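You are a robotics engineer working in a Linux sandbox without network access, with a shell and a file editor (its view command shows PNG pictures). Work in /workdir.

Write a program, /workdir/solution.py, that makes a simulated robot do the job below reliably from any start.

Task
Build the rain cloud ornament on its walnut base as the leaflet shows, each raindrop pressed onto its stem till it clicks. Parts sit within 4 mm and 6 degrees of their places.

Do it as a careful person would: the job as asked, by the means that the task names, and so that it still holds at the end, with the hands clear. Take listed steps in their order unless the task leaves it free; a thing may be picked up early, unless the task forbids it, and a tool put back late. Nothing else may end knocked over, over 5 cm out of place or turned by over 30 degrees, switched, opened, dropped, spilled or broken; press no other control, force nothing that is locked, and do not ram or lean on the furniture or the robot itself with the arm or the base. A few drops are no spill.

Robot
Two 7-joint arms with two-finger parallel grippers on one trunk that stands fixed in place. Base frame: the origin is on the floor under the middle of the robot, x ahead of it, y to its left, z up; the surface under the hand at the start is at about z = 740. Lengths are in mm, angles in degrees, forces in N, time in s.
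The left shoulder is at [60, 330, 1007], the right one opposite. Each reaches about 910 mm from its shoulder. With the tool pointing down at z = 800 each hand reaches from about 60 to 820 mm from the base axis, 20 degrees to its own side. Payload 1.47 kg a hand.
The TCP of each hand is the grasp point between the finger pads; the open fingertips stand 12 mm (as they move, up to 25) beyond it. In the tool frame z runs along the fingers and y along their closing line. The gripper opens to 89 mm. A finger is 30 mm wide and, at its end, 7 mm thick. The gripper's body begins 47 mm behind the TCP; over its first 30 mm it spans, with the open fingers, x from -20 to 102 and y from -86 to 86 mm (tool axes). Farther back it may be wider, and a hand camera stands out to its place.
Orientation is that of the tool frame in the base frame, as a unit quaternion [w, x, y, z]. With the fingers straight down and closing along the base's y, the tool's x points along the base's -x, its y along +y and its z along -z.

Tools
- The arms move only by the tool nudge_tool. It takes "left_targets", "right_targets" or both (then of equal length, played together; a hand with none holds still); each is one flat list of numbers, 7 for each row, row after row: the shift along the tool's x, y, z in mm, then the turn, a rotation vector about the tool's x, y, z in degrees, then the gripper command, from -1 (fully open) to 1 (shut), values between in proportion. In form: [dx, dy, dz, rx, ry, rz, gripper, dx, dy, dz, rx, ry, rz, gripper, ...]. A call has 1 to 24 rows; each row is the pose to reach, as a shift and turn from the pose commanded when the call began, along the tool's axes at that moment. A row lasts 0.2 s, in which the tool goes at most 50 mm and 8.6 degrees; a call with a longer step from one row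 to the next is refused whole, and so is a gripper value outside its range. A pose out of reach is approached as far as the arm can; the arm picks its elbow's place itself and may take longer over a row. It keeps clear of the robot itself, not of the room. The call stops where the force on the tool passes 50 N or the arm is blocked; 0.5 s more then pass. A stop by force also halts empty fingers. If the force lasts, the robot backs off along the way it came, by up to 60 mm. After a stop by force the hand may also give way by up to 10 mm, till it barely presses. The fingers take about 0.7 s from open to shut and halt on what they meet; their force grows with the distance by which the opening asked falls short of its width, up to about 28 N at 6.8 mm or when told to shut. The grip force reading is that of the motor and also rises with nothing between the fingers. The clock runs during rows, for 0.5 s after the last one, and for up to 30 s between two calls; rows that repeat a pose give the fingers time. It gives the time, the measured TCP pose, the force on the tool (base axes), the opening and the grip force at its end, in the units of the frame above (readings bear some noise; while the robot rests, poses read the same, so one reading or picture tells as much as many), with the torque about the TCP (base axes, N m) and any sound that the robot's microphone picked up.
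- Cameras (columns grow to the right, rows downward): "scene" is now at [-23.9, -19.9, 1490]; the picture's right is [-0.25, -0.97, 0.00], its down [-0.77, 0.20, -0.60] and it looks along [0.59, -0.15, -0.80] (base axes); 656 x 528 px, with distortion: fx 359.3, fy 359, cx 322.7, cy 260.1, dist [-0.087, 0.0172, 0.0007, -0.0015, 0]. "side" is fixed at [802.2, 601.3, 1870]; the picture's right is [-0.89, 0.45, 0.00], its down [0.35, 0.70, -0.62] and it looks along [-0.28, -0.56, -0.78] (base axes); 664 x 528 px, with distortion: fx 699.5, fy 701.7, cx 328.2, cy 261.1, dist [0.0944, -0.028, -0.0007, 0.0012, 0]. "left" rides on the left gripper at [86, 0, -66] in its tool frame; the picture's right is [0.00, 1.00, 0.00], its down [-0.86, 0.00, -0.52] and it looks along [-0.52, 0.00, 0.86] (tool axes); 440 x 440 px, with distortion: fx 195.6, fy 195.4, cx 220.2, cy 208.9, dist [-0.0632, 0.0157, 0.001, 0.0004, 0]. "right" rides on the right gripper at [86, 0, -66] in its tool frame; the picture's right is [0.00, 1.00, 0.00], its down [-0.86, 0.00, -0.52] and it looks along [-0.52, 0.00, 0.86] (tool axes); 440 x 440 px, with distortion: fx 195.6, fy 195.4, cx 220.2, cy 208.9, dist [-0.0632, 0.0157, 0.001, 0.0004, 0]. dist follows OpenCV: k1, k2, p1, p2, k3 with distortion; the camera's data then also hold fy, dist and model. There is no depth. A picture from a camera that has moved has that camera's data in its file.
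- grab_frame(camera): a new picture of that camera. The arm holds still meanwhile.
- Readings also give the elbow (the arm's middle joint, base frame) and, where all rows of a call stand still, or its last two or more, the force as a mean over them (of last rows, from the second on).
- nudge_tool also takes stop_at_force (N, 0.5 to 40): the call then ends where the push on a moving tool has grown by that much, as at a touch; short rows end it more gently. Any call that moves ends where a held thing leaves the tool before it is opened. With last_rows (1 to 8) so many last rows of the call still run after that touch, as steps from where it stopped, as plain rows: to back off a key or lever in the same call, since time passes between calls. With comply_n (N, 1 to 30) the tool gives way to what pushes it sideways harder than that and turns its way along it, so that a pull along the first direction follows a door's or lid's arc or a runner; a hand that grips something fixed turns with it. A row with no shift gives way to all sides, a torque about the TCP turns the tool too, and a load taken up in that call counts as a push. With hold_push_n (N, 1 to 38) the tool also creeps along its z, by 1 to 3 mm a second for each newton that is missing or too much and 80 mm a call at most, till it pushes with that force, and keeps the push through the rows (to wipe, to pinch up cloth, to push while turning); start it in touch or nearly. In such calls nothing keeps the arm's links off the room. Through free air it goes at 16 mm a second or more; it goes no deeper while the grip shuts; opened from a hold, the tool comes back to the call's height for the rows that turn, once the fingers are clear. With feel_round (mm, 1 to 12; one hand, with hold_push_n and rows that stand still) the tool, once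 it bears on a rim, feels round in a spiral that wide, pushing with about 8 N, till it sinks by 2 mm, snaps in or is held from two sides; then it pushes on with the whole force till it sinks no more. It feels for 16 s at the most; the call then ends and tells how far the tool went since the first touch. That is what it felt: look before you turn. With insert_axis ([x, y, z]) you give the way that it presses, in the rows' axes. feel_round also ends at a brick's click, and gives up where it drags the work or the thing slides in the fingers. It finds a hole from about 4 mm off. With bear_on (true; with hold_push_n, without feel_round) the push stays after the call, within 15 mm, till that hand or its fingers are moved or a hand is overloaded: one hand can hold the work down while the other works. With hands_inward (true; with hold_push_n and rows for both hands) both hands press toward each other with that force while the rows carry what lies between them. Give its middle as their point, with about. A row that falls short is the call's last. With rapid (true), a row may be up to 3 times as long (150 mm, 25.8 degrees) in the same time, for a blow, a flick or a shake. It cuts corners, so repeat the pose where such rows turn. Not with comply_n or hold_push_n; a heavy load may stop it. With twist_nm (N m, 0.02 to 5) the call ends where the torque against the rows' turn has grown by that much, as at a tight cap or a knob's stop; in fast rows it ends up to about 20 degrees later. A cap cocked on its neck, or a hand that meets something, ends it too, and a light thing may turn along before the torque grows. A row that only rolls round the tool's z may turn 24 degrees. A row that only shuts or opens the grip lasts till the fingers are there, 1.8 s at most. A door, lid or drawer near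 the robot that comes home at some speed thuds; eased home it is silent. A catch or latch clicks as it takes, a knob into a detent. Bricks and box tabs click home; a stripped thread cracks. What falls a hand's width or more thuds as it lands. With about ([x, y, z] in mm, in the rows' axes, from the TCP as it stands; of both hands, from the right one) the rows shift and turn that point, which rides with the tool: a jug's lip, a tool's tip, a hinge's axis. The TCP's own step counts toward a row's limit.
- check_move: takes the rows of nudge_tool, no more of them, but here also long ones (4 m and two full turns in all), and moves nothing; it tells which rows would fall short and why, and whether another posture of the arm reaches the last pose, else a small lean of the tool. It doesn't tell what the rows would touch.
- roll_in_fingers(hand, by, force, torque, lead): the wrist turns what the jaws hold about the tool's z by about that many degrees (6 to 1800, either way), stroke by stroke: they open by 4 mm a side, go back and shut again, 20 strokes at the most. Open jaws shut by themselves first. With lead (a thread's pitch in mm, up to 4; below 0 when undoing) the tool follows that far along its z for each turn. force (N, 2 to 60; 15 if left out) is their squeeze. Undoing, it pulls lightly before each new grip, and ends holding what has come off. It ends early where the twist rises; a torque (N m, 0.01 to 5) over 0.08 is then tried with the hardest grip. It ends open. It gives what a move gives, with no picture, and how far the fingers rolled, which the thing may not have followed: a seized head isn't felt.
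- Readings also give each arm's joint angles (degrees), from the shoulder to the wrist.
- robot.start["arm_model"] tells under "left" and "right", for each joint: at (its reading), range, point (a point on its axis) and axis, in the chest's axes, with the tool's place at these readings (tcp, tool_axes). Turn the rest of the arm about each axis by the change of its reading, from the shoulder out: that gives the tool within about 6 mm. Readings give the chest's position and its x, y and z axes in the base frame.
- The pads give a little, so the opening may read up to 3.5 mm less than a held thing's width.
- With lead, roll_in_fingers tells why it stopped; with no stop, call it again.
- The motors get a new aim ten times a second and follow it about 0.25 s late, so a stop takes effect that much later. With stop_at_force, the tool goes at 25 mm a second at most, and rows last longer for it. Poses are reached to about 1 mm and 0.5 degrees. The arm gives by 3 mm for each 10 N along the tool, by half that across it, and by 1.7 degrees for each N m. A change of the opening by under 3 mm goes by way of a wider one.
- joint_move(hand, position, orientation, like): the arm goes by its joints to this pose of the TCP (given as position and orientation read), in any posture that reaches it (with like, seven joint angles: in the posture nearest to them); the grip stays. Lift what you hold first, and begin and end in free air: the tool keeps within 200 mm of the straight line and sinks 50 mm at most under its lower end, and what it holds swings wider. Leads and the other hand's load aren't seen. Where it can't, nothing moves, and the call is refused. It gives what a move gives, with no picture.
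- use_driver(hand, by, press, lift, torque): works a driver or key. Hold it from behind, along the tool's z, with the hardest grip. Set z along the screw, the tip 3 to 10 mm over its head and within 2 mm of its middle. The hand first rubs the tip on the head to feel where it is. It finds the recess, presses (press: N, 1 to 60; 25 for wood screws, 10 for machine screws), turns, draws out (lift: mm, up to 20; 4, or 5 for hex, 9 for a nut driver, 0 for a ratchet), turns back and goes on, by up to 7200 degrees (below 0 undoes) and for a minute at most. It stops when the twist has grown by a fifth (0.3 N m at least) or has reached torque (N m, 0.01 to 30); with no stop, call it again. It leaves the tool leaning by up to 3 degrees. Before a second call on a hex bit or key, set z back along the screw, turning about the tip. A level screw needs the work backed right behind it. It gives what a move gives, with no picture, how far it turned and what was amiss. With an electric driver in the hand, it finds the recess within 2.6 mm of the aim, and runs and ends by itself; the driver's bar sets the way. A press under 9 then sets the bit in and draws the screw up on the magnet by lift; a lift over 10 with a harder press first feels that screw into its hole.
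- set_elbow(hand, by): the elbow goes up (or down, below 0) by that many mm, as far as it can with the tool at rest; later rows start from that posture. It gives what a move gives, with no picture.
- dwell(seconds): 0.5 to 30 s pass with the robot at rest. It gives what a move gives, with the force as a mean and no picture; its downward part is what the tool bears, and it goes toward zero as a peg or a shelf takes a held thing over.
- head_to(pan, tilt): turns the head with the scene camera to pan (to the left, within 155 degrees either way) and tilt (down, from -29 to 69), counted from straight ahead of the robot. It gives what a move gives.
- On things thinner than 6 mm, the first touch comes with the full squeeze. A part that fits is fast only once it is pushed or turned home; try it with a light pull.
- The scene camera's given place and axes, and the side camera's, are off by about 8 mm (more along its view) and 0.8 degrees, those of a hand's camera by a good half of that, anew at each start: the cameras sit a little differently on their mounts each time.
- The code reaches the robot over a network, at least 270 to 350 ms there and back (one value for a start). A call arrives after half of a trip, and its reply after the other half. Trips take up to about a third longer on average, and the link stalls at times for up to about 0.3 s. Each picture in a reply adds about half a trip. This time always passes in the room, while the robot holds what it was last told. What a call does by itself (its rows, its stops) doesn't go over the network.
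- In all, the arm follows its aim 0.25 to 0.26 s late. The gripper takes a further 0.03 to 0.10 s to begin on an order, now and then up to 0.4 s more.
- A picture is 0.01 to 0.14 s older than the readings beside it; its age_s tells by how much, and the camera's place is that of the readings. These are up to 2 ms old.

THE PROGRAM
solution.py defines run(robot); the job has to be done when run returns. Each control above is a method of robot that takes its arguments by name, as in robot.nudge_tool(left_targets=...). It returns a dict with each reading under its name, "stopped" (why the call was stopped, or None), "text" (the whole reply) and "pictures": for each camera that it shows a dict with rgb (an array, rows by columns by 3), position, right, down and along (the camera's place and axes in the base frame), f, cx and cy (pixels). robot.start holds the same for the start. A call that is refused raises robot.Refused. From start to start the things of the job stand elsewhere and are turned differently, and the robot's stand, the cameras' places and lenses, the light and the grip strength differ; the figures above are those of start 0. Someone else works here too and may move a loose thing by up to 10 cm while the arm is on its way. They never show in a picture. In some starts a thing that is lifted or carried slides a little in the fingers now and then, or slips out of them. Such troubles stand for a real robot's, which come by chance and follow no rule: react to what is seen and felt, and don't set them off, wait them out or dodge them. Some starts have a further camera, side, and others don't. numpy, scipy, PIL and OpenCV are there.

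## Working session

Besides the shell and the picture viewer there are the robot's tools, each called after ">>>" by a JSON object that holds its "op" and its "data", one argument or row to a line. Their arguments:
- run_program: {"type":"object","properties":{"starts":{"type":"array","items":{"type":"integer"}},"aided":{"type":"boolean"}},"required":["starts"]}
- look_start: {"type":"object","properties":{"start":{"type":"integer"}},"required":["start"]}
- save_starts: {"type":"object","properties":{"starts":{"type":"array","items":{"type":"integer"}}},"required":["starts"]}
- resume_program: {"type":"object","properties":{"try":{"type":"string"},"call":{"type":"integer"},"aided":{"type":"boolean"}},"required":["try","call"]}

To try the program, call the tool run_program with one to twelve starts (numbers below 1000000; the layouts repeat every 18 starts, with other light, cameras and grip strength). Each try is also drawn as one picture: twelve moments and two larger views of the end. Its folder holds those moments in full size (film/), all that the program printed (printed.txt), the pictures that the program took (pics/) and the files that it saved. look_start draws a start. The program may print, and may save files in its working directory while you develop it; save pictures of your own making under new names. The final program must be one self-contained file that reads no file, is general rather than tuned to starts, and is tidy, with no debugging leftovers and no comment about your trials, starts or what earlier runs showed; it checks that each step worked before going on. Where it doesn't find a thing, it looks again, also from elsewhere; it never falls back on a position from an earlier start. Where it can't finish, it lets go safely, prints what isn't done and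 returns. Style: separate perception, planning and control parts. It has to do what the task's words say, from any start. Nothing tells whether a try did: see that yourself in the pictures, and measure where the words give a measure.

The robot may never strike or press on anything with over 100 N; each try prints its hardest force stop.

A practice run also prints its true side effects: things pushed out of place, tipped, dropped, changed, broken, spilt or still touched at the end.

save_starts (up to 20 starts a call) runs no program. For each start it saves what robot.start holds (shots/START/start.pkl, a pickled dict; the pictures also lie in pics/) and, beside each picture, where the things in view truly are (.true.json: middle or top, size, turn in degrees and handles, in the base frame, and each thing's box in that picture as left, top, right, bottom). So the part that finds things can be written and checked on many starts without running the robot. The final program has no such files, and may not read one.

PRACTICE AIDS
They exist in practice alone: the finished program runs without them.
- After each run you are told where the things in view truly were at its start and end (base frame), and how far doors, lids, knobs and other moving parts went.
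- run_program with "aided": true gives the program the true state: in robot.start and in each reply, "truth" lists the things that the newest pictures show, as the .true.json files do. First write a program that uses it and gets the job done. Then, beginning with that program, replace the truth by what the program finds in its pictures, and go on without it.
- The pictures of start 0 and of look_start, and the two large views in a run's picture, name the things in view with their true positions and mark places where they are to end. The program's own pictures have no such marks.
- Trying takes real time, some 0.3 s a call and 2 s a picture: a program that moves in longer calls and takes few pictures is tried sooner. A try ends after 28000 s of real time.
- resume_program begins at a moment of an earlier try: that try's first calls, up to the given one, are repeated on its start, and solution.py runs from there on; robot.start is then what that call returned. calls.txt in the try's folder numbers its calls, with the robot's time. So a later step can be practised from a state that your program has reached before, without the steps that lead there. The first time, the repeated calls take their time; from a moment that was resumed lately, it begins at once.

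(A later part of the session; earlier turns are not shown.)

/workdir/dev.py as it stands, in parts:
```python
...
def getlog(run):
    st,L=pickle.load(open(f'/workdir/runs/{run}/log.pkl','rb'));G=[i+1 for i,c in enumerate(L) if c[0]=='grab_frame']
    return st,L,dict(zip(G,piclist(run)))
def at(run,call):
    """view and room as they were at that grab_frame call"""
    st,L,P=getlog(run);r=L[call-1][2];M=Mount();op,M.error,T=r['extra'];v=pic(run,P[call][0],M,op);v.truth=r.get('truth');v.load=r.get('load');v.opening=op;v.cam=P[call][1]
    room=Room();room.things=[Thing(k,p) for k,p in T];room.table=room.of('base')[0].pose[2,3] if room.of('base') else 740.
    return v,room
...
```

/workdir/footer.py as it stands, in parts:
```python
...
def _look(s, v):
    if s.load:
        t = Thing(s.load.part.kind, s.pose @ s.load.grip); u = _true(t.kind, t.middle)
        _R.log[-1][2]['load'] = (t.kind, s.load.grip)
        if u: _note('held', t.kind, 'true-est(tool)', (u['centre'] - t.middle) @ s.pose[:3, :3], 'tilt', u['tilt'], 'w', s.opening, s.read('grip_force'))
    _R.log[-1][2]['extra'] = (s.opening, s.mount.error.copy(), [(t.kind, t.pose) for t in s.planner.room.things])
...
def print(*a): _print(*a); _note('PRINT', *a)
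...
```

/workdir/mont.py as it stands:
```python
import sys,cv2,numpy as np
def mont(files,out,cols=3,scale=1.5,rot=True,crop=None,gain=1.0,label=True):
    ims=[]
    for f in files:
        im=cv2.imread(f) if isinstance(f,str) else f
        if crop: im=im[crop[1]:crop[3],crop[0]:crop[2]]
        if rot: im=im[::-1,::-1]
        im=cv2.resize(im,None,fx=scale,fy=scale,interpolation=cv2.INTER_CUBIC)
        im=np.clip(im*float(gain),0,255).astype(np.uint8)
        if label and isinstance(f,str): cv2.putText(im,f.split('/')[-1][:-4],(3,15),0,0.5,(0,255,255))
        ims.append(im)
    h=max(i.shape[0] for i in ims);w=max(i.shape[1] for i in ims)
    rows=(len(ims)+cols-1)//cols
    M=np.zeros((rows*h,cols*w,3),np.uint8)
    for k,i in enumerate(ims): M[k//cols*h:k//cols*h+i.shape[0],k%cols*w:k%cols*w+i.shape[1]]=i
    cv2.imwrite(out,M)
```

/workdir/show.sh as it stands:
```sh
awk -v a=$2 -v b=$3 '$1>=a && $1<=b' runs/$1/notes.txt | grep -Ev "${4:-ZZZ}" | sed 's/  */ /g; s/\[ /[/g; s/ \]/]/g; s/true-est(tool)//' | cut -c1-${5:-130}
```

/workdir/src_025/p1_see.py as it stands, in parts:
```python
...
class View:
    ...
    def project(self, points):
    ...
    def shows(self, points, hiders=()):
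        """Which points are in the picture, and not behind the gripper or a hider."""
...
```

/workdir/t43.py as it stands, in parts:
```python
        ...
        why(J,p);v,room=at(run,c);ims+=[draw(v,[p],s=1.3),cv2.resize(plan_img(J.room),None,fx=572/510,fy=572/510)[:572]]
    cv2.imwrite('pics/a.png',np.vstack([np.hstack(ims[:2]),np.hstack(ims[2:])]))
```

>>> {"op": "run_program", "data": {
  "starts": [54,61,64,19,47,52,66,67,68,69,71,63],
  "aided": true
}}

```text
start 54: the program ran to its end; ended at 696 s after 301 calls; force stops 0; side effects: none; picture: runs/025_start54/film.png
truly, at the start (base frame, mm): walnut base middle [422.0, -240.0, 753.0], turned -168.0 degrees; brass post middle [642.0, 110.0, 832.0], turned -90.0 degrees; brass post middle [642.0, -10.0, 832.0], turned -90.0 degrees; short stem middle [598.0, 90.0, 775.0], turned -90.0 degrees; long stem middle [642.0, 70.0, 795.0], turned -90.0 degrees; short stem middle [598.0, 50.0, 775.0], turned -90.0 degrees; long stem middle [642.0, 30.0, 795.0], turned -90.0 degrees; short stem middle [598.0, 10.0, 775.0], turned -90.0 degrees; white cloud middle [707.0, -408.0, 793.0], turned -86.0 degrees; small gray cloud middle [540.0, -410.0, 779.0], turned -90.0 degrees; sun middle [540.0, -500.0, 790.0], turned -90.0 degrees; raindrop middle [605.0, -239.0, 758.0], turned -68.0 degrees; raindrop middle [466.0, 200.0, 758.0], turned -175.0 degrees; raindrop middle [630.0, -181.0, 758.0], turned 31.0 degrees; raindrop middle [494.0, 98.0, 758.0], turned -146.0 degrees; raindrop middle [503.0, -86.0, 758.0], turned 9.0 degrees
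truly, at the end (base frame, mm): walnut base middle [422.0, -240.0, 753.0], turned -168.0 degrees; brass post middle [314.0, -263.0, 835.0], turned -18.0 degrees; brass post middle [529.0, -217.0, 835.0], turned -78.0 degrees; short stem middle [422.0, -239.0, 778.0], turned -168.0 degrees; long stem middle [387.0, -247.0, 798.0], turned 41.0 degrees; short stem middle [492.0, -225.0, 778.0], turned -108.0 degrees; long stem middle [457.0, -232.0, 798.0], turned -123.0 degrees; short stem middle [351.0, -255.0, 778.0], turned 162.0 degrees; white cloud middle [422.0, -239.0, 956.0], turned -168.0 degrees; small gray cloud middle [481.0, -226.0, 1002.0], turned -168.0 degrees; sun middle [363.0, -251.0, 1013.0], turned -168.0 degrees; raindrop middle [351.0, -255.0, 817.0], turned -63.0 degrees; raindrop middle [457.0, -232.0, 857.0], turned 123.0 degrees; raindrop middle [492.0, -225.0, 817.0], turned 32.0 degrees; raindrop middle [387.0, -247.0, 857.0], turned 151.0 degrees; raindrop middle [422.0, -239.0, 817.0], turned -8.0 degrees
The ornament is built.
t 695.4 cpu 43

start 61: the program ran to its end; ended at 1105 s after 446 calls; force stops 0; side effects: none; picture: runs/025_start61/film.png
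truly, at the start (base frame, mm): walnut base middle [606.0, -183.0, 753.0], turned -91.0 degrees; brass post middle [642.0, 110.0, 832.0], turned -90.0 degrees; brass post middle [642.0, -10.0, 832.0], turned -90.0 degrees; short stem middle [598.0, 90.0, 775.0], turned -90.0 degrees; long stem middle [642.0, 70.0, 795.0], turned -90.0 degrees; short stem middle [598.0, 50.0, 775.0], turned -90.0 degrees; long stem middle [642.0, 30.0, 795.0], turned -90.0 degrees; short stem middle [598.0, 10.0, 775.0], turned -90.0 degrees; white cloud middle [692.0, -432.0, 793.0], turned -90.0 degrees; small gray cloud middle [540.0, -410.0, 779.0], turned -90.0 degrees; sun middle [540.0, -500.0, 790.0], turned -90.0 degrees; raindrop middle [326.0, -143.0, 758.0], turned -133.0 degrees; raindrop middle [716.0, -133.0, 758.0], turned 165.0 degrees; raindrop middle [747.0, 181.0, 758.0], turned -100.0 degrees; raindrop middle [419.0, 25.0, 758.0], turned 10.0 degrees; raindrop middle [481.0, 78.0, 758.0], turned 133.0 degrees
truly, at the end (base frame, mm): walnut base middle [606.0, -183.0, 753.0], turned -91.0 degrees; brass post middle [642.0, 110.0, 832.0], turned -90.0 degrees; brass post middle [642.0, -10.0, 832.0], turned -90.0 degrees; short stem middle [606.0, -183.0, 778.0], turned -121.0 degrees; long stem middle [605.0, -219.0, 798.0], turned 80.0 degrees; short stem middle [606.0, -112.0, 778.0], turned -105.0 degrees; long stem middle [606.0, -147.0, 798.0], turned -101.0 degrees; short stem middle [605.0, -255.0, 778.0], turned -121.0 degrees; white cloud middle [689.0, -433.0, 793.0], turned -87.0 degrees; small gray cloud middle [540.0, -410.0, 779.0], turned -90.0 degrees; sun middle [540.0, -500.0, 790.0], turned -90.0 degrees; raindrop middle [605.0, -255.0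, 817.0], turned 151.0 degrees; raindrop middle [364.0, -19.0, 750.0], turned 107.0 degrees; raindrop middle [606.0, -147.0, 857.0], turned -109.0 degrees; raindrop middle [606.0, -112.0, 817.0], turned -12.0 degrees; raindrop middle [606.0, -183.0, 817.0], turned 94.0 degrees
long stem at +36 mm: the long stem slipped out of the fingers
long stem at +36 mm: the long stem slipped out of the fingers
raindrop at +72 mm: the fingers missed the raindrop
raindrop at +72 mm: the raindrop slipped out of the fingers
raindrop at +36 mm: the raindrop didn't click
raindrop at +36 mm: the raindrop didn't click
raindrop at +36 mm: the raindrop didn't click
raindrop at +36 mm: the raindrop didn't click
raindrop at +36 mm: the raindrop didn't click
raindrop at +36 mm: the raindrop didn't click
raindrop at +36 mm: the raindrop didn't click
raindrop at +36 mm: the raindrop didn't click
Giving up: raindrop at +36 mm failed 8 times
Not done: raindrop at +36 mm; post at -110 mm; post at +110 mm; white cloud at +0 mm; sun at +60 mm; gray cloud at -60 mm
t 1104.8 cpu 111

start 64: the program ran to its end; ended at 886 s after 353 calls; force stops 0; side effects: none; picture: runs/025_start64/film.png
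truly, at the start (base frame, mm): walnut base middle [417.0, -348.0, 753.0], turned -86.0 degrees; brass post middle [692.0, 60.0, 832.0], turned -90.0 degrees; brass post middle [692.0, -60.0, 832.0], turned -90.0 degrees; short stem middle [648.0, 40.0, 775.0], turned -90.0 degrees; long stem middle [692.0, 20.0, 795.0], turned -90.0 degrees; short stem middle [648.0, 0.0, 775.0], turned -90.0 degrees; long stem middle [692.0, -20.0, 795.0], turned -90.0 degrees; short stem middle [648.0, -40.0, 775.0], turned -90.0 degrees; white cloud middle [675.0, -339.0, 793.0], turned -89.0 degrees; small gray cloud middle [590.0, -460.0, 779.0], turned -90.0 degrees; sun middle [590.0, -550.0, 790.0], turned -90.0 degrees; raindrop middle [548.0, -125.0, 758.0], turned -175.0 degrees; raindrop middle [763.0, -176.0, 758.0], turned 64.0 degrees; raindrop middle [729.0, 87.0, 758.0], turned -38.0 degrees; raindrop middle [778.0, -36.0, 758.0], turned -52.0 degrees; raindrop middle [548.0, 18.0, 758.0], turned 106.0 degrees
truly, at the end (base frame, mm): walnut base middle [417.0, -348.0, 753.0], turned -86.0 degrees; brass post middle [425.0, -458.0, 835.0], turned -71.0 degrees; brass post middle [409.0, -238.0, 835.0], turned 25.0 degrees; short stem middle [412.0, -276.0, 778.0], turned 167.0 degrees; long stem middle [415.0, -312.0, 798.0], turned -56.0 degrees; short stem middle [417.0, -348.0, 778.0], turned 120.0 degrees; long stem middle [420.0, -384.0, 798.0], turned 140.0 degrees; short stem middle [423.0, -420.0, 778.0], turned 155.0 degrees; white cloud middle [416.0, -348.0, 956.0], turned -86.0 degrees; small gray cloud middle [412.0, -288.0, 1002.0], turned -86.0 degrees; sun middle [420.0, -408.0, 1013.0], turned -86.0 degrees; raindrop middle [412.0, -276.0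, 817.0], turned 160.0 degrees; raindrop middle [423.0, -420.0, 817.0], turned 122.0 degrees; raindrop middle [420.0, -384.0, 857.0], turned -34.0 degrees; raindrop middle [415.0, -312.0, 857.0], turned -6.0 degrees; raindrop middle [417.0, -348.0, 817.0], turned 74.0 degrees
raindrop at -36 mm: the raindrop is no longer where it was
The ornament is built.
t 885.4 cpu 67

start 19: the program ran to its end; ended at 693 s after 294 calls; force stops 0; side effects: none; picture: runs/025_start19/film.png
truly, at the start (base frame, mm): walnut base middle [585.0, -260.0, 753.0], turned -90.0 degrees; brass post middle [642.0, 60.0, 832.0], turned -90.0 degrees; brass post middle [642.0, -60.0, 832.0], turned -90.0 degrees; short stem middle [598.0, 40.0, 775.0], turned -90.0 degrees; long stem middle [642.0, 20.0, 795.0], turned -90.0 degrees; short stem middle [598.0, 0.0, 775.0], turned -90.0 degrees; long stem middle [642.0, -20.0, 795.0], turned -90.0 degrees; short stem middle [598.0, -40.0, 775.0], turned -90.0 degrees; white cloud middle [671.0, -351.0, 793.0], turned -86.0 degrees; small gray cloud middle [540.0, -460.0, 779.0], turned -90.0 degrees; sun middle [540.0, -550.0, 790.0], turned -90.0 degrees; raindrop middle [382.0, -30.0, 758.0], turned 172.0 degrees; raindrop middle [515.0, -77.0, 758.0], turned 115.0 degrees; raindrop middle [380.0, -278.0, 758.0], turned -170.0 degrees; raindrop middle [707.0, -13.0, 758.0], turned -55.0 degrees; raindrop middle [699.0, -179.0, 758.0], turned 164.0 degrees
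truly, at the end (base frame, mm): walnut base middle [585.0, -260.0, 753.0], turned -90.0 degrees; brass post middle [585.0, -369.0, 835.0], turned -90.0 degrees; brass post middle [585.0, -149.0, 835.0], turned 75.0 degrees; short stem middle [585.0, -260.0, 778.0], turned -120.0 degrees; long stem middle [585.0, -296.0, 798.0], turned -120.0 degrees; short stem middle [585.0, -188.0, 778.0], turned -105.0 degrees; long stem middle [585.0, -224.0, 798.0], turned -120.0 degrees; short stem middle [585.0, -332.0, 778.0], turned -120.0 degrees; white cloud middle [585.0, -260.0, 956.0], turned -90.0 degrees; small gray cloud middle [585.0, -199.0, 1002.0], turned -90.0 degrees; sun middle [585.0, -319.0, 1013.0], turned -90.0 degrees; raindrop middle [585.0, -188.0, 817.0], turned 137.0 degrees; raindrop middle [585.0, -260.0, 817.0], turned 83.0 degrees; raindrop middle [585.0, -224.0, 857.0], turned -126.0 degrees; raindrop middle [585.0, -296.0, 857.0], turned -142.0 degrees; raindrop middle [585.0, -332.0, 817.0], turned -159.0 degrees
The ornament is built.
t 693.0 cpu 46

start 47: the program ran to its end; ended at 861 s after 358 calls; force stops 0; side effects: none; picture: runs/025_start47/film.png
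truly, at the start (base frame, mm): walnut base middle [538.0, -144.0, 753.0], turned -4.0 degrees; brass post middle [692.0, 110.0, 832.0], turned -90.0 degrees; brass post middle [692.0, -10.0, 832.0], turned -90.0 degrees; short stem middle [648.0, 90.0, 775.0], turned -90.0 degrees; long stem middle [692.0, 70.0, 795.0], turned -90.0 degrees; short stem middle [648.0, 50.0, 775.0], turned -90.0 degrees; long stem middle [692.0, 30.0, 795.0], turned -90.0 degrees; short stem middle [648.0, 10.0, 775.0], turned -90.0 degrees; white cloud middle [720.0, -415.0, 793.0], turned -66.0 degrees; small gray cloud middle [590.0, -410.0, 779.0], turned -90.0 degrees; sun middle [590.0, -500.0, 790.0], turned -90.0 degrees; raindrop middle [536.0, 144.0, 758.0], turned -12.0 degrees; raindrop middle [757.0, -147.0, 758.0], turned -122.0 degrees; raindrop middle [750.0, 145.0, 758.0], turned -160.0 degrees; raindrop middle [558.0, 63.0, 758.0], turned 125.0 degrees; raindrop middle [544.0, -424.0, 758.0], turned -43.0 degrees
truly, at the end (base frame, mm): walnut base middle [538.0, -143.0, 753.0], turned -4.0 degrees; brass post middle [648.0, -150.0, 835.0], turned -64.0 degrees; brass post middle [428.0, -137.0, 835.0], turned -135.0 degrees; short stem middle [538.0, -143.0, 778.0], turned -108.0 degrees; long stem middle [502.0, -141.0, 798.0], turned -64.0 degrees; short stem middle [466.0, -139.0, 778.0], turned -94.0 degrees; long stem middle [574.0, -145.0, 798.0], turned -94.0 degrees; short stem middle [610.0, -148.0, 778.0], turned -108.0 degrees; white cloud middle [538.0, -143.0, 956.0], turned -3.0 degrees; small gray cloud middle [479.0, -139.0, 1002.0], turned -4.0 degrees; sun middle [598.0, -147.0, 1013.0], turned -3.0 degrees; raindrop middle [466.0, -139.0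, 817.0], turned -14.0 degrees; raindrop middle [610.0, -148.0, 817.0], turned -155.0 degrees; raindrop middle [574.0, -145.0, 857.0], turned -103.0 degrees; raindrop middle [538.0, -143.0, 817.0], turned 135.0 degrees; raindrop middle [502.0, -141.0, 857.0], turned -53.0 degrees
The ornament is built.
t 860.4 cpu 63

start 52: the program ran to its end; ended at 733 s after 305 calls; force stops 0; side effects: none; picture: runs/025_start52/film.png
truly, at the start (base frame, mm): walnut base middle [614.0, -302.0, 753.0], turned 90.0 degrees; brass post middle [642.0, 110.0, 832.0], turned -90.0 degrees; brass post middle [642.0, -10.0, 832.0], turned -90.0 degrees; short stem middle [598.0, 90.0, 775.0], turned -90.0 degrees; long stem middle [642.0, 70.0, 795.0], turned -90.0 degrees; short stem middle [598.0, 50.0, 775.0], turned -90.0 degrees; long stem middle [642.0, 30.0, 795.0], turned -90.0 degrees; short stem middle [598.0, 10.0, 775.0], turned -90.0 degrees; white cloud middle [700.0, -401.0, 793.0], turned -87.0 degrees; small gray cloud middle [540.0, -410.0, 779.0], turned -90.0 degrees; sun middle [540.0, -500.0, 790.0], turned -90.0 degrees; raindrop middle [452.0, -38.0, 758.0], turned 117.0 degrees; raindrop middle [585.0, -69.0, 758.0], turned -170.0 degrees; raindrop middle [426.0, -102.0, 758.0], turned -81.0 degrees; raindrop middle [506.0, 175.0, 758.0], turned -95.0 degrees; raindrop middle [469.0, -189.0, 758.0], turned -13.0 degrees
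truly, at the end (base frame, mm): walnut base middle [614.0, -302.0, 753.0], turned 90.0 degrees; brass post middle [613.0, -191.0, 835.0], turned -120.0 degrees; brass post middle [614.0, -411.0, 835.0], turned -103.0 degrees; short stem middle [614.0, -302.0, 778.0], turned -120.0 degrees; long stem middle [614.0, -266.0, 798.0], turned -60.0 degrees; short stem middle [614.0, -374.0, 778.0], turned -135.0 degrees; long stem middle [614.0, -338.0, 798.0], turned -134.0 degrees; short stem middle [614.0, -230.0, 778.0], turned -124.0 degrees; white cloud middle [614.0, -302.0, 956.0], turned 90.0 degrees; small gray cloud middle [615.0, -361.0, 1002.0], turned 90.0 degrees; sun middle [614.0, -241.0, 1013.0], turned 90.0 degrees; raindrop middle [614.0, -374.0, 817.0], turned 85.0 degrees; raindrop middle [614.0, -302.0, 817.0], turned -171.0 degrees; raindrop middle [614.0, -230.0, 817.0], turned -112.0 degrees; raindrop middle [614.0, -266.0, 857.0], turned -155.0 degrees; raindrop middle [614.0, -338.0, 857.0], turned -21.0 degrees
raindrop at +0 mm: the raindrop is no longer where it was
The ornament is built.
t 732.6 cpu 53

start 66: the program ran to its end; ended at 713 s after 296 calls; force stops 0; side effects: none; picture: runs/025_start66/film.png
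truly, at the start (base frame, mm): walnut base middle [570.0, -326.0, 753.0], turned 179.0 degrees; brass post middle [692.0, 60.0, 832.0], turned -90.0 degrees; brass post middle [692.0, -60.0, 832.0], turned -90.0 degrees; short stem middle [648.0, 40.0, 775.0], turned -90.0 degrees; long stem middle [692.0, 20.0, 795.0], turned -90.0 degrees; short stem middle [648.0, 0.0, 775.0], turned -90.0 degrees; long stem middle [692.0, -20.0, 795.0], turned -90.0 degrees; short stem middle [648.0, -40.0, 775.0], turned -90.0 degrees; white cloud middle [676.0, -532.0, 793.0], turned -83.0 degrees; small gray cloud middle [590.0, -460.0, 779.0], turned -90.0 degrees; sun middle [590.0, -550.0, 790.0], turned -90.0 degrees; raindrop middle [456.0, -53.0, 758.0], turned -74.0 degrees; raindrop middle [549.0, -241.0, 758.0], turned -72.0 degrees; raindrop middle [596.0, -106.0, 758.0], turned 78.0 degrees; raindrop middle [683.0, -157.0, 758.0], turned 8.0 degrees; raindrop middle [534.0, -75.0, 758.0], turned -132.0 degrees
truly, at the end (base frame, mm): walnut base middle [570.0, -326.0, 753.0], turned 179.0 degrees; brass post middle [460.0, -324.0, 835.0], turned -91.0 degrees; brass post middle [680.0, -327.0, 835.0], turned -76.0 degrees; short stem middle [570.0, -326.0, 778.0], turned -121.0 degrees; long stem middle [606.0, -326.0, 798.0], turned -61.0 degrees; short stem middle [642.0, -326.0, 778.0], turned -121.0 degrees; long stem middle [534.0, -325.0, 798.0], turned -121.0 degrees; short stem middle [497.0, -325.0, 778.0], turned -151.0 degrees; white cloud middle [570.0, -326.0, 956.0], turned 179.0 degrees; small gray cloud middle [630.0, -327.0, 1002.0], turned 179.0 degrees; sun middle [510.0, -325.0, 1013.0], turned 179.0 degrees; raindrop middle [642.0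, -326.0, 817.0], turned -108.0 degrees; raindrop middle [534.0, -325.0, 857.0], turned -160.0 degrees; raindrop middle [606.0, -326.0, 857.0], turned 15.0 degrees; raindrop middle [570.0, -326.0, 817.0], turned -20.0 degrees; raindrop middle [497.0, -325.0, 817.0], turned -153.0 degrees
The ornament is built.
t 712.9 cpu 48

start 67: the program ran to its end; ended at 773 s after 308 calls; force stops 0; side effects: none; picture: runs/025_start67/film.png
truly, at the start (base frame, mm): walnut base middle [580.0, -204.0, 753.0], turned -90.0 degrees; brass post middle [642.0, 110.0, 832.0], turned -90.0 degrees; brass post middle [642.0, -10.0, 832.0], turned -90.0 degrees; short stem middle [598.0, 90.0, 775.0], turned -90.0 degrees; long stem middle [642.0, 70.0, 795.0], turned -90.0 degrees; short stem middle [598.0, 50.0, 775.0], turned -90.0 degrees; long stem middle [642.0, 30.0, 795.0], turned -90.0 degrees; short stem middle [598.0, 10.0, 775.0], turned -90.0 degrees; white cloud middle [720.0, -402.0, 793.0], turned -102.0 degrees; small gray cloud middle [540.0, -410.0, 779.0], turned -90.0 degrees; sun middle [540.0, -500.0, 790.0], turned -90.0 degrees; raindrop middle [710.0, 95.0, 758.0], turned 130.0 degrees; raindrop middle [715.0, -64.0, 758.0], turned -39.0 degrees; raindrop middle [545.0, 138.0, 758.0], turned 22.0 degrees; raindrop middle [394.0, 66.0, 758.0], turned 97.0 degrees; raindrop middle [432.0, -394.0, 758.0], turned 118.0 degrees
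truly, at the end (base frame, mm): walnut base middle [580.0, -204.0, 753.0], turned -90.0 degrees; brass post middle [581.0, -314.0, 835.0], turned -90.0 degrees; brass post middle [579.0, -94.0, 835.0], turned -74.0 degrees; short stem middle [580.0, -204.0, 778.0], turned -119.0 degrees; long stem middle [580.0, -240.0, 798.0], turned -60.0 degrees; short stem middle [580.0, -132.0, 778.0], turned -105.0 degrees; long stem middle [580.0, -168.0, 798.0], turned -135.0 degrees; short stem middle [581.0, -276.0, 778.0], turned -120.0 degrees; white cloud middle [579.0, -204.0, 956.0], turned -90.0 degrees; small gray cloud middle [578.0, -144.0, 1002.0], turned -90.0 degrees; sun middle [579.0, -264.0, 1013.0], turned -89.0 degrees; raindrop middle [580.0, -240.0, 857.0], turned 1.0 degrees; raindrop middle [581.0, -276.0, 817.0], turned -24.0 degrees; raindrop middle [580.0, -168.0, 857.0], turned -69.0 degrees; raindrop middle [580.0, -204.0, 817.0], turned 62.0 degrees; raindrop middle [580.0, -132.0, 817.0], turned 140.0 degrees
The ornament is built.
t 773.0 cpu 71

start 68: the program ran to its end; ended at 1151 s after 487 calls; force stops 0; side effects: none; picture: runs/025_start68/film.png
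truly, at the start (base frame, mm): walnut base middle [570.0, -223.0, 753.0], turned -89.0 degrees; brass post middle [642.0, 60.0, 832.0], turned -90.0 degrees; brass post middle [642.0, -60.0, 832.0], turned -90.0 degrees; short stem middle [598.0, 40.0, 775.0], turned -90.0 degrees; long stem middle [642.0, 20.0, 795.0], turned -90.0 degrees; short stem middle [598.0, 0.0, 775.0], turned -90.0 degrees; long stem middle [642.0, -20.0, 795.0], turned -90.0 degrees; short stem middle [598.0, -40.0, 775.0], turned -90.0 degrees; white cloud middle [678.0, -417.0, 793.0], turned -90.0 degrees; small gray cloud middle [540.0, -460.0, 779.0], turned -90.0 degrees; sun middle [540.0, -550.0, 790.0], turned -90.0 degrees; raindrop middle [515.0, 135.0, 758.0], turned 175.0 degrees; raindrop middle [365.0, -8.0, 758.0], turned -49.0 degrees; raindrop middle [452.0, -38.0, 758.0], turned 21.0 degrees; raindrop middle [406.0, -177.0, 758.0], turned -158.0 degrees; raindrop middle [504.0, 52.0, 758.0], turned 150.0 degrees
truly, at the end (base frame, mm): walnut base middle [571.0, -222.0, 753.0], turned -89.0 degrees; brass post middle [642.0, 60.0, 832.0], turned -90.0 degrees; brass post middle [642.0, -60.0, 832.0], turned -90.0 degrees; short stem middle [571.0, -222.0, 778.0], turned -119.0 degrees; long stem middle [571.0, -187.0, 798.0], turned -119.0 degrees; short stem middle [570.0, -150.0, 778.0], turned -104.0 degrees; long stem middle [572.0, -258.0, 798.0], turned -133.0 degrees; short stem middle [595.0, -275.0, 770.0], turned 135.0 degrees; white cloud middle [678.0, -417.0, 793.0], turned -90.0 degrees; small gray cloud middle [540.0, -460.0, 779.0], turned -90.0 degrees; sun middle [540.0, -550.0, 790.0], turned -90.0 degrees; raindrop middle [515.0, 135.0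, 758.0], turned 175.0 degrees; raindrop middle [361.0, -19.0, 758.0], turned -59.0 degrees; raindrop middle [570.0, -150.0, 817.0], turned -6.0 degrees; raindrop middle [451.0, -358.0, 750.0], turned 161.0 degrees; raindrop middle [571.0, -222.0, 817.0], turned 122.0 degrees
short stem at +72 mm: the short stem slipped out of the fingers
short stem at +72 mm: the short stem slipped out of the fingers
short stem at +72 mm: the fingers missed the short stem
short stem at +72 mm: the short stem slipped out of the fingers
short stem at +72 mm: the short stem slipped out of the fingers
raindrop at +72 mm: there is nothing under the raindrop
raindrop at +72 mm: there is nothing under the raindrop
raindrop at +72 mm: there is nothing under the raindrop
raindrop at +72 mm: there is nothing under the raindrop
raindrop at +72 mm: there is nothing under the raindrop
raindrop at +72 mm: the raindrop slipped out of the fingers
raindrop at +72 mm: there is nothing under the raindrop
raindrop at +72 mm: there is nothing under the raindrop
Giving up: raindrop at +72 mm failed 8 times
Not done: raindrop at +72 mm; raindrop at -36 mm; raindrop at +36 mm; post at -110 mm; post at +110 mm; white cloud at +0 mm; sun at +60 mm; gray cloud at -60 mm
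t 1151.1 cpu 195

start 69: the program ran to its end; ended at 696 s after 296 calls; force stops 0; side effects: none; picture: runs/025_start69/film.png
truly, at the start (base frame, mm): walnut base middle [584.0, -214.0, 753.0], turned -92.0 degrees; brass post middle [642.0, 110.0, 832.0], turned -90.0 degrees; brass post middle [642.0, -10.0, 832.0], turned -90.0 degrees; short stem middle [598.0, 90.0, 775.0], turned -90.0 degrees; long stem middle [642.0, 70.0, 795.0], turned -90.0 degrees; short stem middle [598.0, 50.0, 775.0], turned -90.0 degrees; long stem middle [642.0, 30.0, 795.0], turned -90.0 degrees; short stem middle [598.0, 10.0, 775.0], turned -90.0 degrees; white cloud middle [765.0, -406.0, 793.0], turned -78.0 degrees; small gray cloud middle [540.0, -410.0, 779.0], turned -90.0 degrees; sun middle [540.0, -500.0, 790.0], turned -90.0 degrees; raindrop middle [354.0, -176.0, 758.0], turned -152.0 degrees; raindrop middle [450.0, 89.0, 758.0], turned 29.0 degrees; raindrop middle [483.0, -118.0, 758.0], turned 174.0 degrees; raindrop middle [450.0, -348.0, 758.0], turned -29.0 degrees; raindrop middle [462.0, -6.0, 758.0], turned 157.0 degrees
truly, at the end (base frame, mm): walnut base middle [584.0, -214.0, 753.0], turned -92.0 degrees; brass post middle [580.0, -324.0, 835.0], turned -100.0 degrees; brass post middle [588.0, -104.0, 835.0], turned -73.0 degrees; short stem middle [584.0, -214.0, 778.0], turned -122.0 degrees; long stem middle [583.0, -250.0, 798.0], turned -60.0 degrees; short stem middle [587.0, -142.0, 778.0], turned -107.0 degrees; long stem middle [585.0, -178.0, 798.0], turned -138.0 degrees; short stem middle [582.0, -286.0, 778.0], turned -122.0 degrees; white cloud middle [584.0, -214.0, 956.0], turned -92.0 degrees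; small gray cloud middle [586.0, -154.0, 1002.0], turned -92.0 degrees; sun middle [582.0, -274.0, 1013.0], turned -92.0 degrees; raindrop middle [583.0, -250.0, 857.0], turned -148.0 degrees; raindrop middle [584.0, -214.0, 817.0], turned -16.0 degrees; raindrop middle [582.0, -286.0, 817.0], turned 156.0 degrees; raindrop middle [585.0, -178.0, 857.0], turned -24.0 degrees; raindrop middle [587.0, -142.0, 817.0], turned 137.0 degrees
The ornament is built.
t 695.7 cpu 44

start 71: the program ran to its end; ended at 685 s after 299 calls; force stops 0; side effects: none; picture: runs/025_start71/film.png
truly, at the start (base frame, mm): walnut base middle [577.0, -184.0, 753.0], turned -76.0 degrees; brass post middle [642.0, 110.0, 832.0], turned -90.0 degrees; brass post middle [642.0, -10.0, 832.0], turned -90.0 degrees; short stem middle [598.0, 90.0, 775.0], turned -90.0 degrees; long stem middle [642.0, 70.0, 795.0], turned -90.0 degrees; short stem middle [598.0, 50.0, 775.0], turned -90.0 degrees; long stem middle [642.0, 30.0, 795.0], turned -90.0 degrees; short stem middle [598.0, 10.0, 775.0], turned -90.0 degrees; white cloud middle [754.0, -419.0, 793.0], turned -103.0 degrees; small gray cloud middle [540.0, -410.0, 779.0], turned -90.0 degrees; sun middle [540.0, -500.0, 790.0], turned -90.0 degrees; raindrop middle [686.0, -52.0, 758.0], turned -3.0 degrees; raindrop middle [434.0, 121.0, 758.0], turned 82.0 degrees; raindrop middle [425.0, 20.0, 758.0], turned 65.0 degrees; raindrop middle [369.0, -86.0, 758.0], turned 85.0 degrees; raindrop middle [699.0, 71.0, 758.0], turned -121.0 degrees
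truly, at the end (base frame, mm): walnut base middle [577.0, -183.0, 753.0], turned -76.0 degrees; brass post middle [604.0, -289.0, 835.0], turned -76.0 degrees; brass post middle [551.0, -76.0, 835.0], turned -121.0 degrees; short stem middle [577.0, -183.0, 778.0], turned -106.0 degrees; long stem middle [585.0, -218.0, 798.0], turned -45.0 degrees; short stem middle [559.0, -113.0, 778.0], turned -106.0 degrees; long stem middle [568.0, -148.0, 798.0], turned -121.0 degrees; short stem middle [594.0, -253.0, 778.0], turned -121.0 degrees; white cloud middle [577.0, -183.0, 956.0], turned -76.0 degrees; small gray cloud middle [563.0, -124.0, 1002.0], turned -77.0 degrees; sun middle [591.0, -240.0, 1013.0], turned -76.0 degrees; raindrop middle [568.0, -148.0, 857.0], turned -18.0 degrees; raindrop middle [577.0, -183.0, 817.0], turned 37.0 degrees; raindrop middle [559.0, -113.0, 817.0], turned 46.0 degrees; raindrop middle [594.0, -253.0, 817.0], turned 64.0 degrees; raindrop middle [585.0, -218.0, 857.0], turned -96.0 degrees
The ornament is built.
t 684.4 cpu 49

start 63: the program ran to its end; ended at 1512 s after 753 calls; force stops 0; side effects: none; picture: runs/025_start63/film.png
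truly, at the start (base frame, mm): walnut base middle [379.0, -283.0, 753.0], turned -168.0 degrees; brass post middle [642.0, 110.0, 832.0], turned -90.0 degrees; brass post middle [642.0, -10.0, 832.0], turned -90.0 degrees; short stem middle [598.0, 90.0, 775.0], turned -90.0 degrees; long stem middle [642.0, 70.0, 795.0], turned -90.0 degrees; short stem middle [598.0, 50.0, 775.0], turned -90.0 degrees; long stem middle [642.0, 30.0, 795.0], turned -90.0 degrees; short stem middle [598.0, 10.0, 775.0], turned -90.0 degrees; white cloud middle [655.0, -443.0, 793.0], turned -114.0 degrees; small gray cloud middle [540.0, -410.0, 779.0], turned -90.0 degrees; sun middle [540.0, -500.0, 790.0], turned -90.0 degrees; raindrop middle [519.0, 102.0, 758.0], turned 158.0 degrees; raindrop middle [314.0, 17.0, 758.0], turned 112.0 degrees; raindrop middle [603.0, -245.0, 758.0], turned -25.0 degrees; raindrop middle [351.0, -155.0, 758.0], turned -169.0 degrees; raindrop middle [410.0, -57.0, 758.0], turned 91.0 degrees
truly, at the end (base frame, mm): walnut base middle [379.0, -283.0, 753.0], turned -168.0 degrees; brass post middle [642.0, 110.0, 832.0], turned -90.0 degrees; brass post middle [642.0, -10.0, 832.0], turned -90.0 degrees; short stem middle [449.0, -268.0, 778.0], turned -168.0 degrees; long stem middle [343.0, -290.0, 798.0], turned -89.0 degrees; short stem middle [379.0, -283.0, 778.0], turned 119.0 degrees; long stem middle [414.0, -275.0, 798.0], turned 147.0 degrees; short stem middle [308.0, -297.0, 778.0], turned 147.0 degrees; white cloud middle [655.0, -443.0, 793.0], turned -114.0 degrees; small gray cloud middle [540.0, -410.0, 779.0], turned -90.0 degrees; sun middle [540.0, -500.0, 790.0], turned -90.0 degrees; raindrop middle [414.0, -275.0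, 857.0], turned 81.0 degrees; raindrop middle [374.0, -16.0, 750.0], turned 147.0 degrees; raindrop middle [379.0, -283.0, 817.0], turned -26.0 degrees; raindrop middle [308.0, -297.0, 817.0], turned 170.0 degrees; raindrop middle [449.0, -268.0, 817.0], turned 64.0 degrees
long stem at +36 mm: the long stem didn't go in
long stem at +36 mm: the long stem at +36 mm is not in its place
long stem at +36 mm: the long stem didn't go in
long stem at +36 mm: the long stem slipped out of the fingers
raindrop at +36 mm: there is nothing under the raindrop
raindrop at +36 mm: there is nothing under the raindrop
raindrop at +36 mm: the raindrop didn't go in
raindrop at +36 mm: the raindrop didn't go in
raindrop at +36 mm: the raindrop didn't go in
raindrop at +36 mm: there is nothing under the raindrop
raindrop at +36 mm: there is nothing under the raindrop
raindrop at +36 mm: there is nothing under the raindrop
Giving up: raindrop at +36 mm failed 8 times
Not done: raindrop at +36 mm; post at -110 mm; post at +110 mm; white cloud at +0 mm; sun at +60 mm; gray cloud at -60 mm
t 1512.1 cpu 79
```

```bash
cd /workdir; grep -E "TAKE|PRINT|FOUND|held|INSERT|SETDOWN" runs/025_start61/notes.txt | sed 's/  */ /g; s/\[ /[/g; s/true-est(tool)//' | sed -n '13,27p' | cut -c1-210;  echo; grep -n "raindrop at +36" runs/025_start61/notes.txt | head -2
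```

```text
100 t252 TAKE r long stem [640. 68. 832.] yaw-120 tilt-15 cost1.5
108 t280 STOP stopped in row 16 (right hand): the held thing left the tool
108 t280 PRINT long stem at +36 mm: the long stem slipped out of the fingers
127 t318 FOUND True [373.4 -169.4 744. ] [-0.26, -0.96, 0.0] {'name': 'long stem', 'centre': [375.0, -169.0, 744.0], 'size': [8.0, 8.0, 100.0], 'yaw': 165.0, 'tilt': 90, 'foot_top_z': [739.0, 749.0]}
127 t318 TAKE r long stem [367. -191. 769.] yaw75 tilt45 cost2.7
134 t343 STOP stopped in row 12 (right hand): the held thing left the tool
134 t343 PRINT long stem at +36 mm: the long stem slipped out of the fingers
147 t368 FOUND True [410.4 -70.9 744. ] [0.35, 0.94, 0.0] {'name': 'long stem', 'centre': [412.0, -71.0, 744.0], 'size': [8.0, 8.0, 100.0], 'yaw': 160.0, 'tilt': 90, 'foot_top_z': [740.0, 748.0]}
147 t368 TAKE r long stem [415. -58. 770.] yaw70 tilt-22 cost2.3
155 t390 held long stem  [0.5 -0. -0.4] tilt 180 w 7.9 27.8
155 t390 INSERT [578. -212. 812.] yaw-16 tilt68
161 t402 TAKE r raindrop [479. 79. 766.] yaw-52 tilt0 cost0.6
172 t430 held raindrop  [-0.3 -0.4 -0.6] tilt 0 w 24.2 5.0
172 t430 INSERT [605. -183. 825.] yaw-91 tilt-0
179 t441 TAKE r raindrop [417. 25. 766.] yaw-69 tilt0 cost0.6

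140:321 t815 PRINT raindrop at +36 mm: the raindrop didn't click
147:331 t833 PRINT raindrop at +36 mm: the raindrop didn't click
```

```bash
cd /workdir && cat > t46.py <<'EOF'
from dev import *
ims=[]
for run,calls in(('025_start61',(49,63,95,123,125,127,143,145,147,155,161)),):
    st,L,P=getlog(run)
    for c in [c for c in P if 40<c<175]:
        v,room=at(run,c)
        for t in v.truth or []:
            if 'stem' in t['name']:
                m=np.array(t['centre'],float)
                if t['tilt'] in(0,180): m[2]=t['foot_top_z'][1]-10
                d=np.linalg.norm(m-v.eye)
                if d<(260 if t['tilt']==90 else 150) and v.shows(m[None])[0]:
                    p=v.project(m);n=int(110*195/d) if t['tilt']==90 else 60
                    im=cv2.resize(cv2.getRectSubPix(np.uint8(v.rgb[...,::-1]),(n,n),(float(p[0]),float(p[1]))),(240,240),interpolation=cv2.INTER_CUBIC)
                    cv2.putText(im,f"{c} {t['name'][:5]} t{t['tilt']}",(3,14),0,.5,(0,255,255));ims.append(im)
print(len(ims));ims=(ims+[0*ims[0]]*18)[:18]
cv2.imwrite('pics/a.png',np.vstack([np.hstack(ims[i:i+6]) for i in(0,6,12)]))
EOF
python t46.py
```

```text
21
```

View /workdir/pics/a.png

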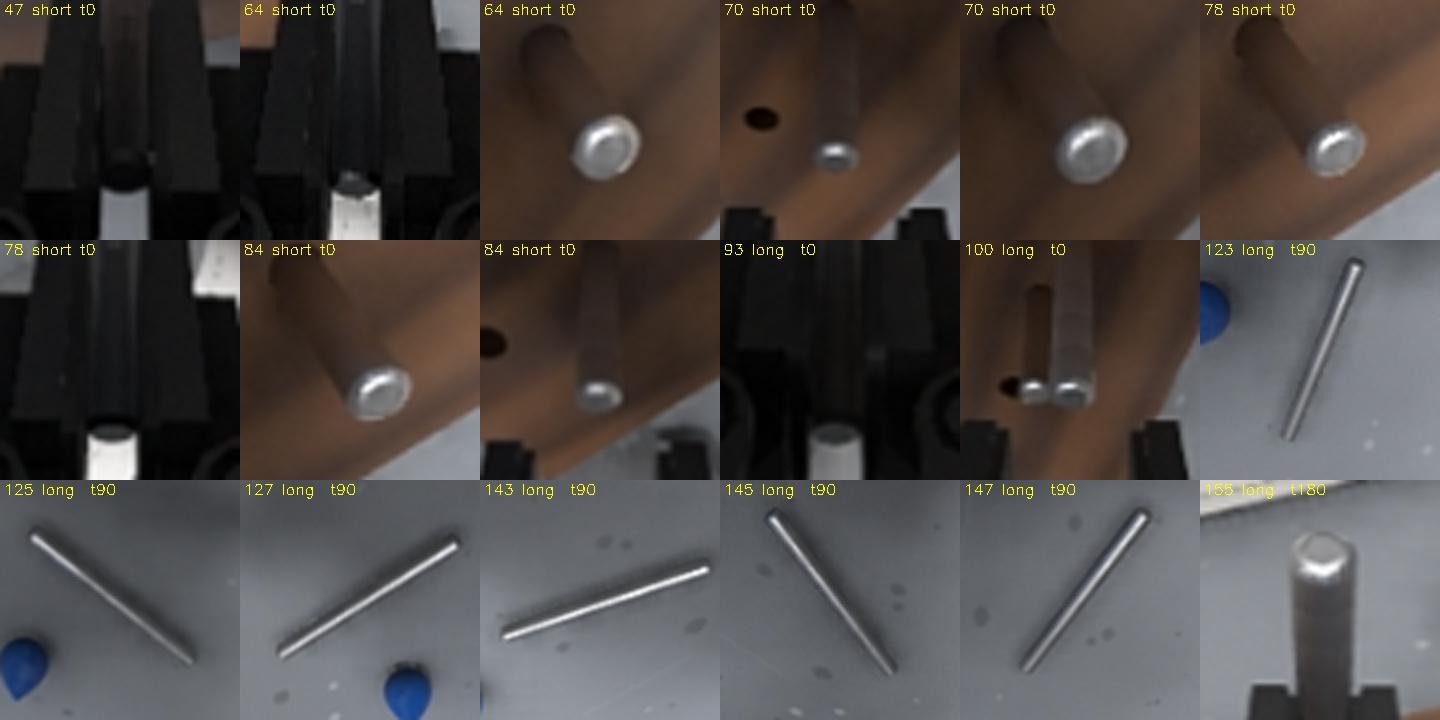

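```bash
cd /workdir && ./show.sh 025_start61 310 332 "tight|track" 100; echo; grep -E "TAKE|PRINT|FOUND|held|INSERT|SETDOWN|tally|RIGHT|RIM|HEARD" runs/025_start68/notes.txt | grep -v STOP | sed 's/  */ /g; s/\[ /[/g; s/true-est(tool)//; s/.size.*.yaw/yaw/; s/, .foot_top.*//' | sed -n '7,42p' | cut -c1-170
```

```text
315 t802 held raindrop  [0.7 1.4 -0.2] tilt 1 w 24.5 5.1
315 t802 INSERT [604. -239. 850.] yaw89 tilt68
319 t811 feel 3 [0.6 0.5 3.9] [-0.8, -0.3, 1.1] stop
320 t813 feel 6 [0.7 0. 4.7] [-0.6, -0.8, 1.9] stop
321 t815 feel 15 [1.3 0.4 7.1] [0.7, 0.3, 14.6] 
321 t815 PRINT raindrop at +36 mm: the raindrop didn't click
325 t822 held raindrop  [0.8 0.4 0.6] tilt 1 w 24.5 26.3
325 t822 INSERT [599. -238. 850.] yaw74 tilt68
329 t828 feel 3 [-0.7 0.1 4.3] [0.2, 1.1, 0.6] stop
330 t830 feel 6 [-0.5 -0.7 5.] [0.1, -0.1, 0.4] stop
331 t833 feel 15 [1.6 0.2 7.3] [-0.3, 0.4, 12.9] 
331 t833 PRINT raindrop at +36 mm: the raindrop didn't click

79 t181 RIM 18.1
87 t193 tally short stem (1, 1) 2
87 t193 TAKE r short stem [595. -39. 801.] yaw165 tilt-15 cost1.1
93 t211 HEARD thud
93 t211 PRINT short stem at +72 mm: the short stem slipped out of the fingers
100 t224 tally short stem (0, 2) 2
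110 t243 FOUND True [477.7 -342.4 742.9] [-0.98, -0.22, 0.0] {'name': 'short stem', 'centre': [479.0, -343.0, 744.0], yaw': -76.0, 'tilt': 90
110 t243 TAKE r short stem [463. -346. 768.] yaw-168 tilt-15 cost3.9
117 t289 HEARD thud
117 t289 PRINT short stem at +72 mm: the short stem slipped out of the fingers
124 t301 tally short stem (0, 2) 2
134 t320 FOUND True [417.8 -371.6 742.9] [-0.83, -0.55, 0.0] {'name': 'short stem', 'centre': [419.0, -373.0, 744.0], yaw': 125.0, 'tilt': 90
134 t320 TAKE r short stem [395. -387. 767.] yaw34 tilt53 cost3.6
138 t357 PRINT short stem at +72 mm: the fingers missed the short stem
153 t386 FOUND True [420.9 -373.7 742.9] [-0.83, -0.56, 0.0] {'name': 'short stem', 'centre': [421.0, -375.0, 744.0], yaw': 124.0, 'tilt': 90
153 t386 TAKE r short stem [398. -389. 767.] yaw34 tilt53 cost3.2
160 t430 held short stem  [-3.8 1. -3.3] tilt 0 w 8.1 24.1
160 t430 INSERT [583. -274. 804.] yaw61 tilt-38
165 t441 PRINT short stem at +72 mm: the short stem slipped out of the fingers
172 t455 tally short stem (0, 2) 2
182 t476 FOUND True [555.8 -321.6 768.9] [-0.39, -0.92, 0.0] {'name': 'short stem', 'centre': [557.0, -322.0, 770.0], yaw': 159.0, 'tilt': 90
182 t476 TAKE r short stem [549. -339. 794.] yaw67 tilt45 cost3.0
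190 t498 held short stem  [-4.3 -1.8 -2.1] tilt 1 w 8.0 24.4
190 t498 INSERT [579. -318. 796.] yaw-74 tilt-45
195 t510 PRINT short stem at +72 mm: the short stem slipped out of the fingers
202 t525 tally short stem (0, 2) 2
214 t551 FOUND True [553.2 -275.9 768.9] [0.75, -0.66, 0.0] {'name': 'short stem', 'centre': [555.0, -277.0, 770.0], yaw': -135.0, 'tilt': 90
214 t551 TAKE r short stem [572. -292. 794.] yaw139 tilt45 cost3.3
223 t606 held short stem  [-0.9 1.4 -2. ] tilt 178 w 8.2 23.6
223 t606 INSERT [589. -277. 802.] yaw46 tilt-45
237 t631 RIM 18.0
263 t684 tally short stem (1, 3) 4
263 t684 TAKE r long stem [643. 18. 831.] yaw-60 tilt-15 cost1.4
271 t707 held long stem  [-0.5 -1.3 -0.9] tilt 0 w 7.9 23.8
271 t707 INSERT [570. -189. 835.] yaw-89 tilt-15
285 t732 RIM 18.0
```

```bash
cd /workdir && grep -E "TAKE|PRINT|FOUND|held|INSERT|SETDOWN|tally|RIGHT|RIM" runs/025_start63/notes.txt | grep -v STOP | sed 's/  */ /g; s/\[ /[/g; s/true-est(tool)//; s/.size.*.yaw/yaw/; s/, .foot_top.*//' | awk '$1>100' | grep -n "" | sed -n '3,34p;46,58p' | cut -d: -f2- | cut -c1-160
```

```text
110 t249 TAKE r long stem [641. 32. 832.] yaw135 tilt-7 cost1.6
121 t283 held long stem  [-0.3 0.9 -0.2] tilt 0 w 8.1 28.0
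121 t283 INSERT [415. -275. 834.] yaw12 tilt-8
130 t299 TAKE r long stem [641. 68. 832.] yaw-120 tilt-15 cost1.7
140 t327 held long stem  [-1.3 0.9 -0.6] tilt 1 w 8.1 27.6
140 t327 INSERT [346. -289. 834.] yaw12 tilt-15
154 t351 RIM 18.0
187 t400 PRINT long stem at +36 mm: the long stem didn't go in
192 t408 held long stem  [-3.7 0.2 -0.3] tilt 9 w 8.1 27.7
192 t408 INSERT [346. -288. 834.] yaw42 tilt-15
206 t433 RIM 18.0
230 t480 tally long stem (0, 2) 4
238 t499 RIGHT long stem False
238 t499 PRINT long stem at +36 mm: the long stem at +36 mm is not in its place
248 t523 tally long stem (1, 2) 3
260 t547 FOUND True [361.3 -275.2 769.5] [-0.74, -0.68, 0.0] {'name': 'long stem', 'centre': [364.0, -275.0, 770.0], yaw': 132.0, 'tilt': 90
260 t547 TAKE l long stem [350. -286. 791.] yaw-137 tilt0 cost3.0
267 t591 SETDOWN left [338. 139. 767.] yaw-2 tilt0
273 t607 TAKE r long stem [342. 138. 769.] yaw177 tilt45 cost2.0
285 t643 held long stem  [1.2 0.7 2.6] tilt 178 w 8.1 28.1
285 t643 INSERT [344. -264. 822.] yaw88 tilt-45
299 t667 RIM 21.1
332 t717 PRINT long stem at +36 mm: the long stem didn't go in
336 t722 held long stem  [-0.5 -1.4 1.9] tilt 174 w 8.1 27.5
336 t722 INSERT [344. -263. 822.] yaw88 tilt-45
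350 t746 RIM 19.3
378 t790 PRINT long stem at +36 mm: the long stem slipped out of the fingers
388 t816 tally long stem (0, 2) 3
400 t839 FOUND True [342.1 -394.8 743.5] [0.69, -0.72, 0.0] {'name': 'long stem', 'centre': [345.0, -397.0, 744.0], yaw': -137.0, 'tilt': 90
400 t839 TAKE r long stem [349. -402. 770.] yaw-46 tilt-38 cost2.4
408 t862 held long stem  [1.8 0.6 -0.7] tilt 179 w 8.0 28.3
408 t862 INSERT [338. -263. 807.] yaw-78 tilt53
474 t997 INSERT [418. -274. 866.] yaw12 tilt-8
481 t1008 TAKE r raindrop [318. 20. 770.] yaw36 tilt-30 cost0.9
490 t1030 held raindrop  [3.4 -0.4 -0.5] tilt 3 w 23.4 5.3
490 t1030 INSERT [348. -291. 870.] yaw-18 tilt-30
496 t1042 PRINT raindrop at +36 mm: there is nothing under the raindrop
500 t1047 held raindrop  [1.3 -0.6 -4.3] tilt 7 w 23.4 25.7
500 t1047 INSERT [348. -291. 870.] yaw-18 tilt-30
506 t1059 PRINT raindrop at +36 mm: there is nothing under the raindrop
508 t1062 SETDOWN right [364. -19. 771.] yaw15 tilt-30
518 t1090 TAKE r raindrop [363. -18. 769.] yaw30 tilt-22 cost1.0
529 t1114 held raindrop  [11.4 1. 2.1] tilt 106 w 23.6 4.2
529 t1114 INSERT [346. -291. 869.] yaw-18 tilt-23
573 t1184 PRINT raindrop at +36 mm: the raindrop didn't go in
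```

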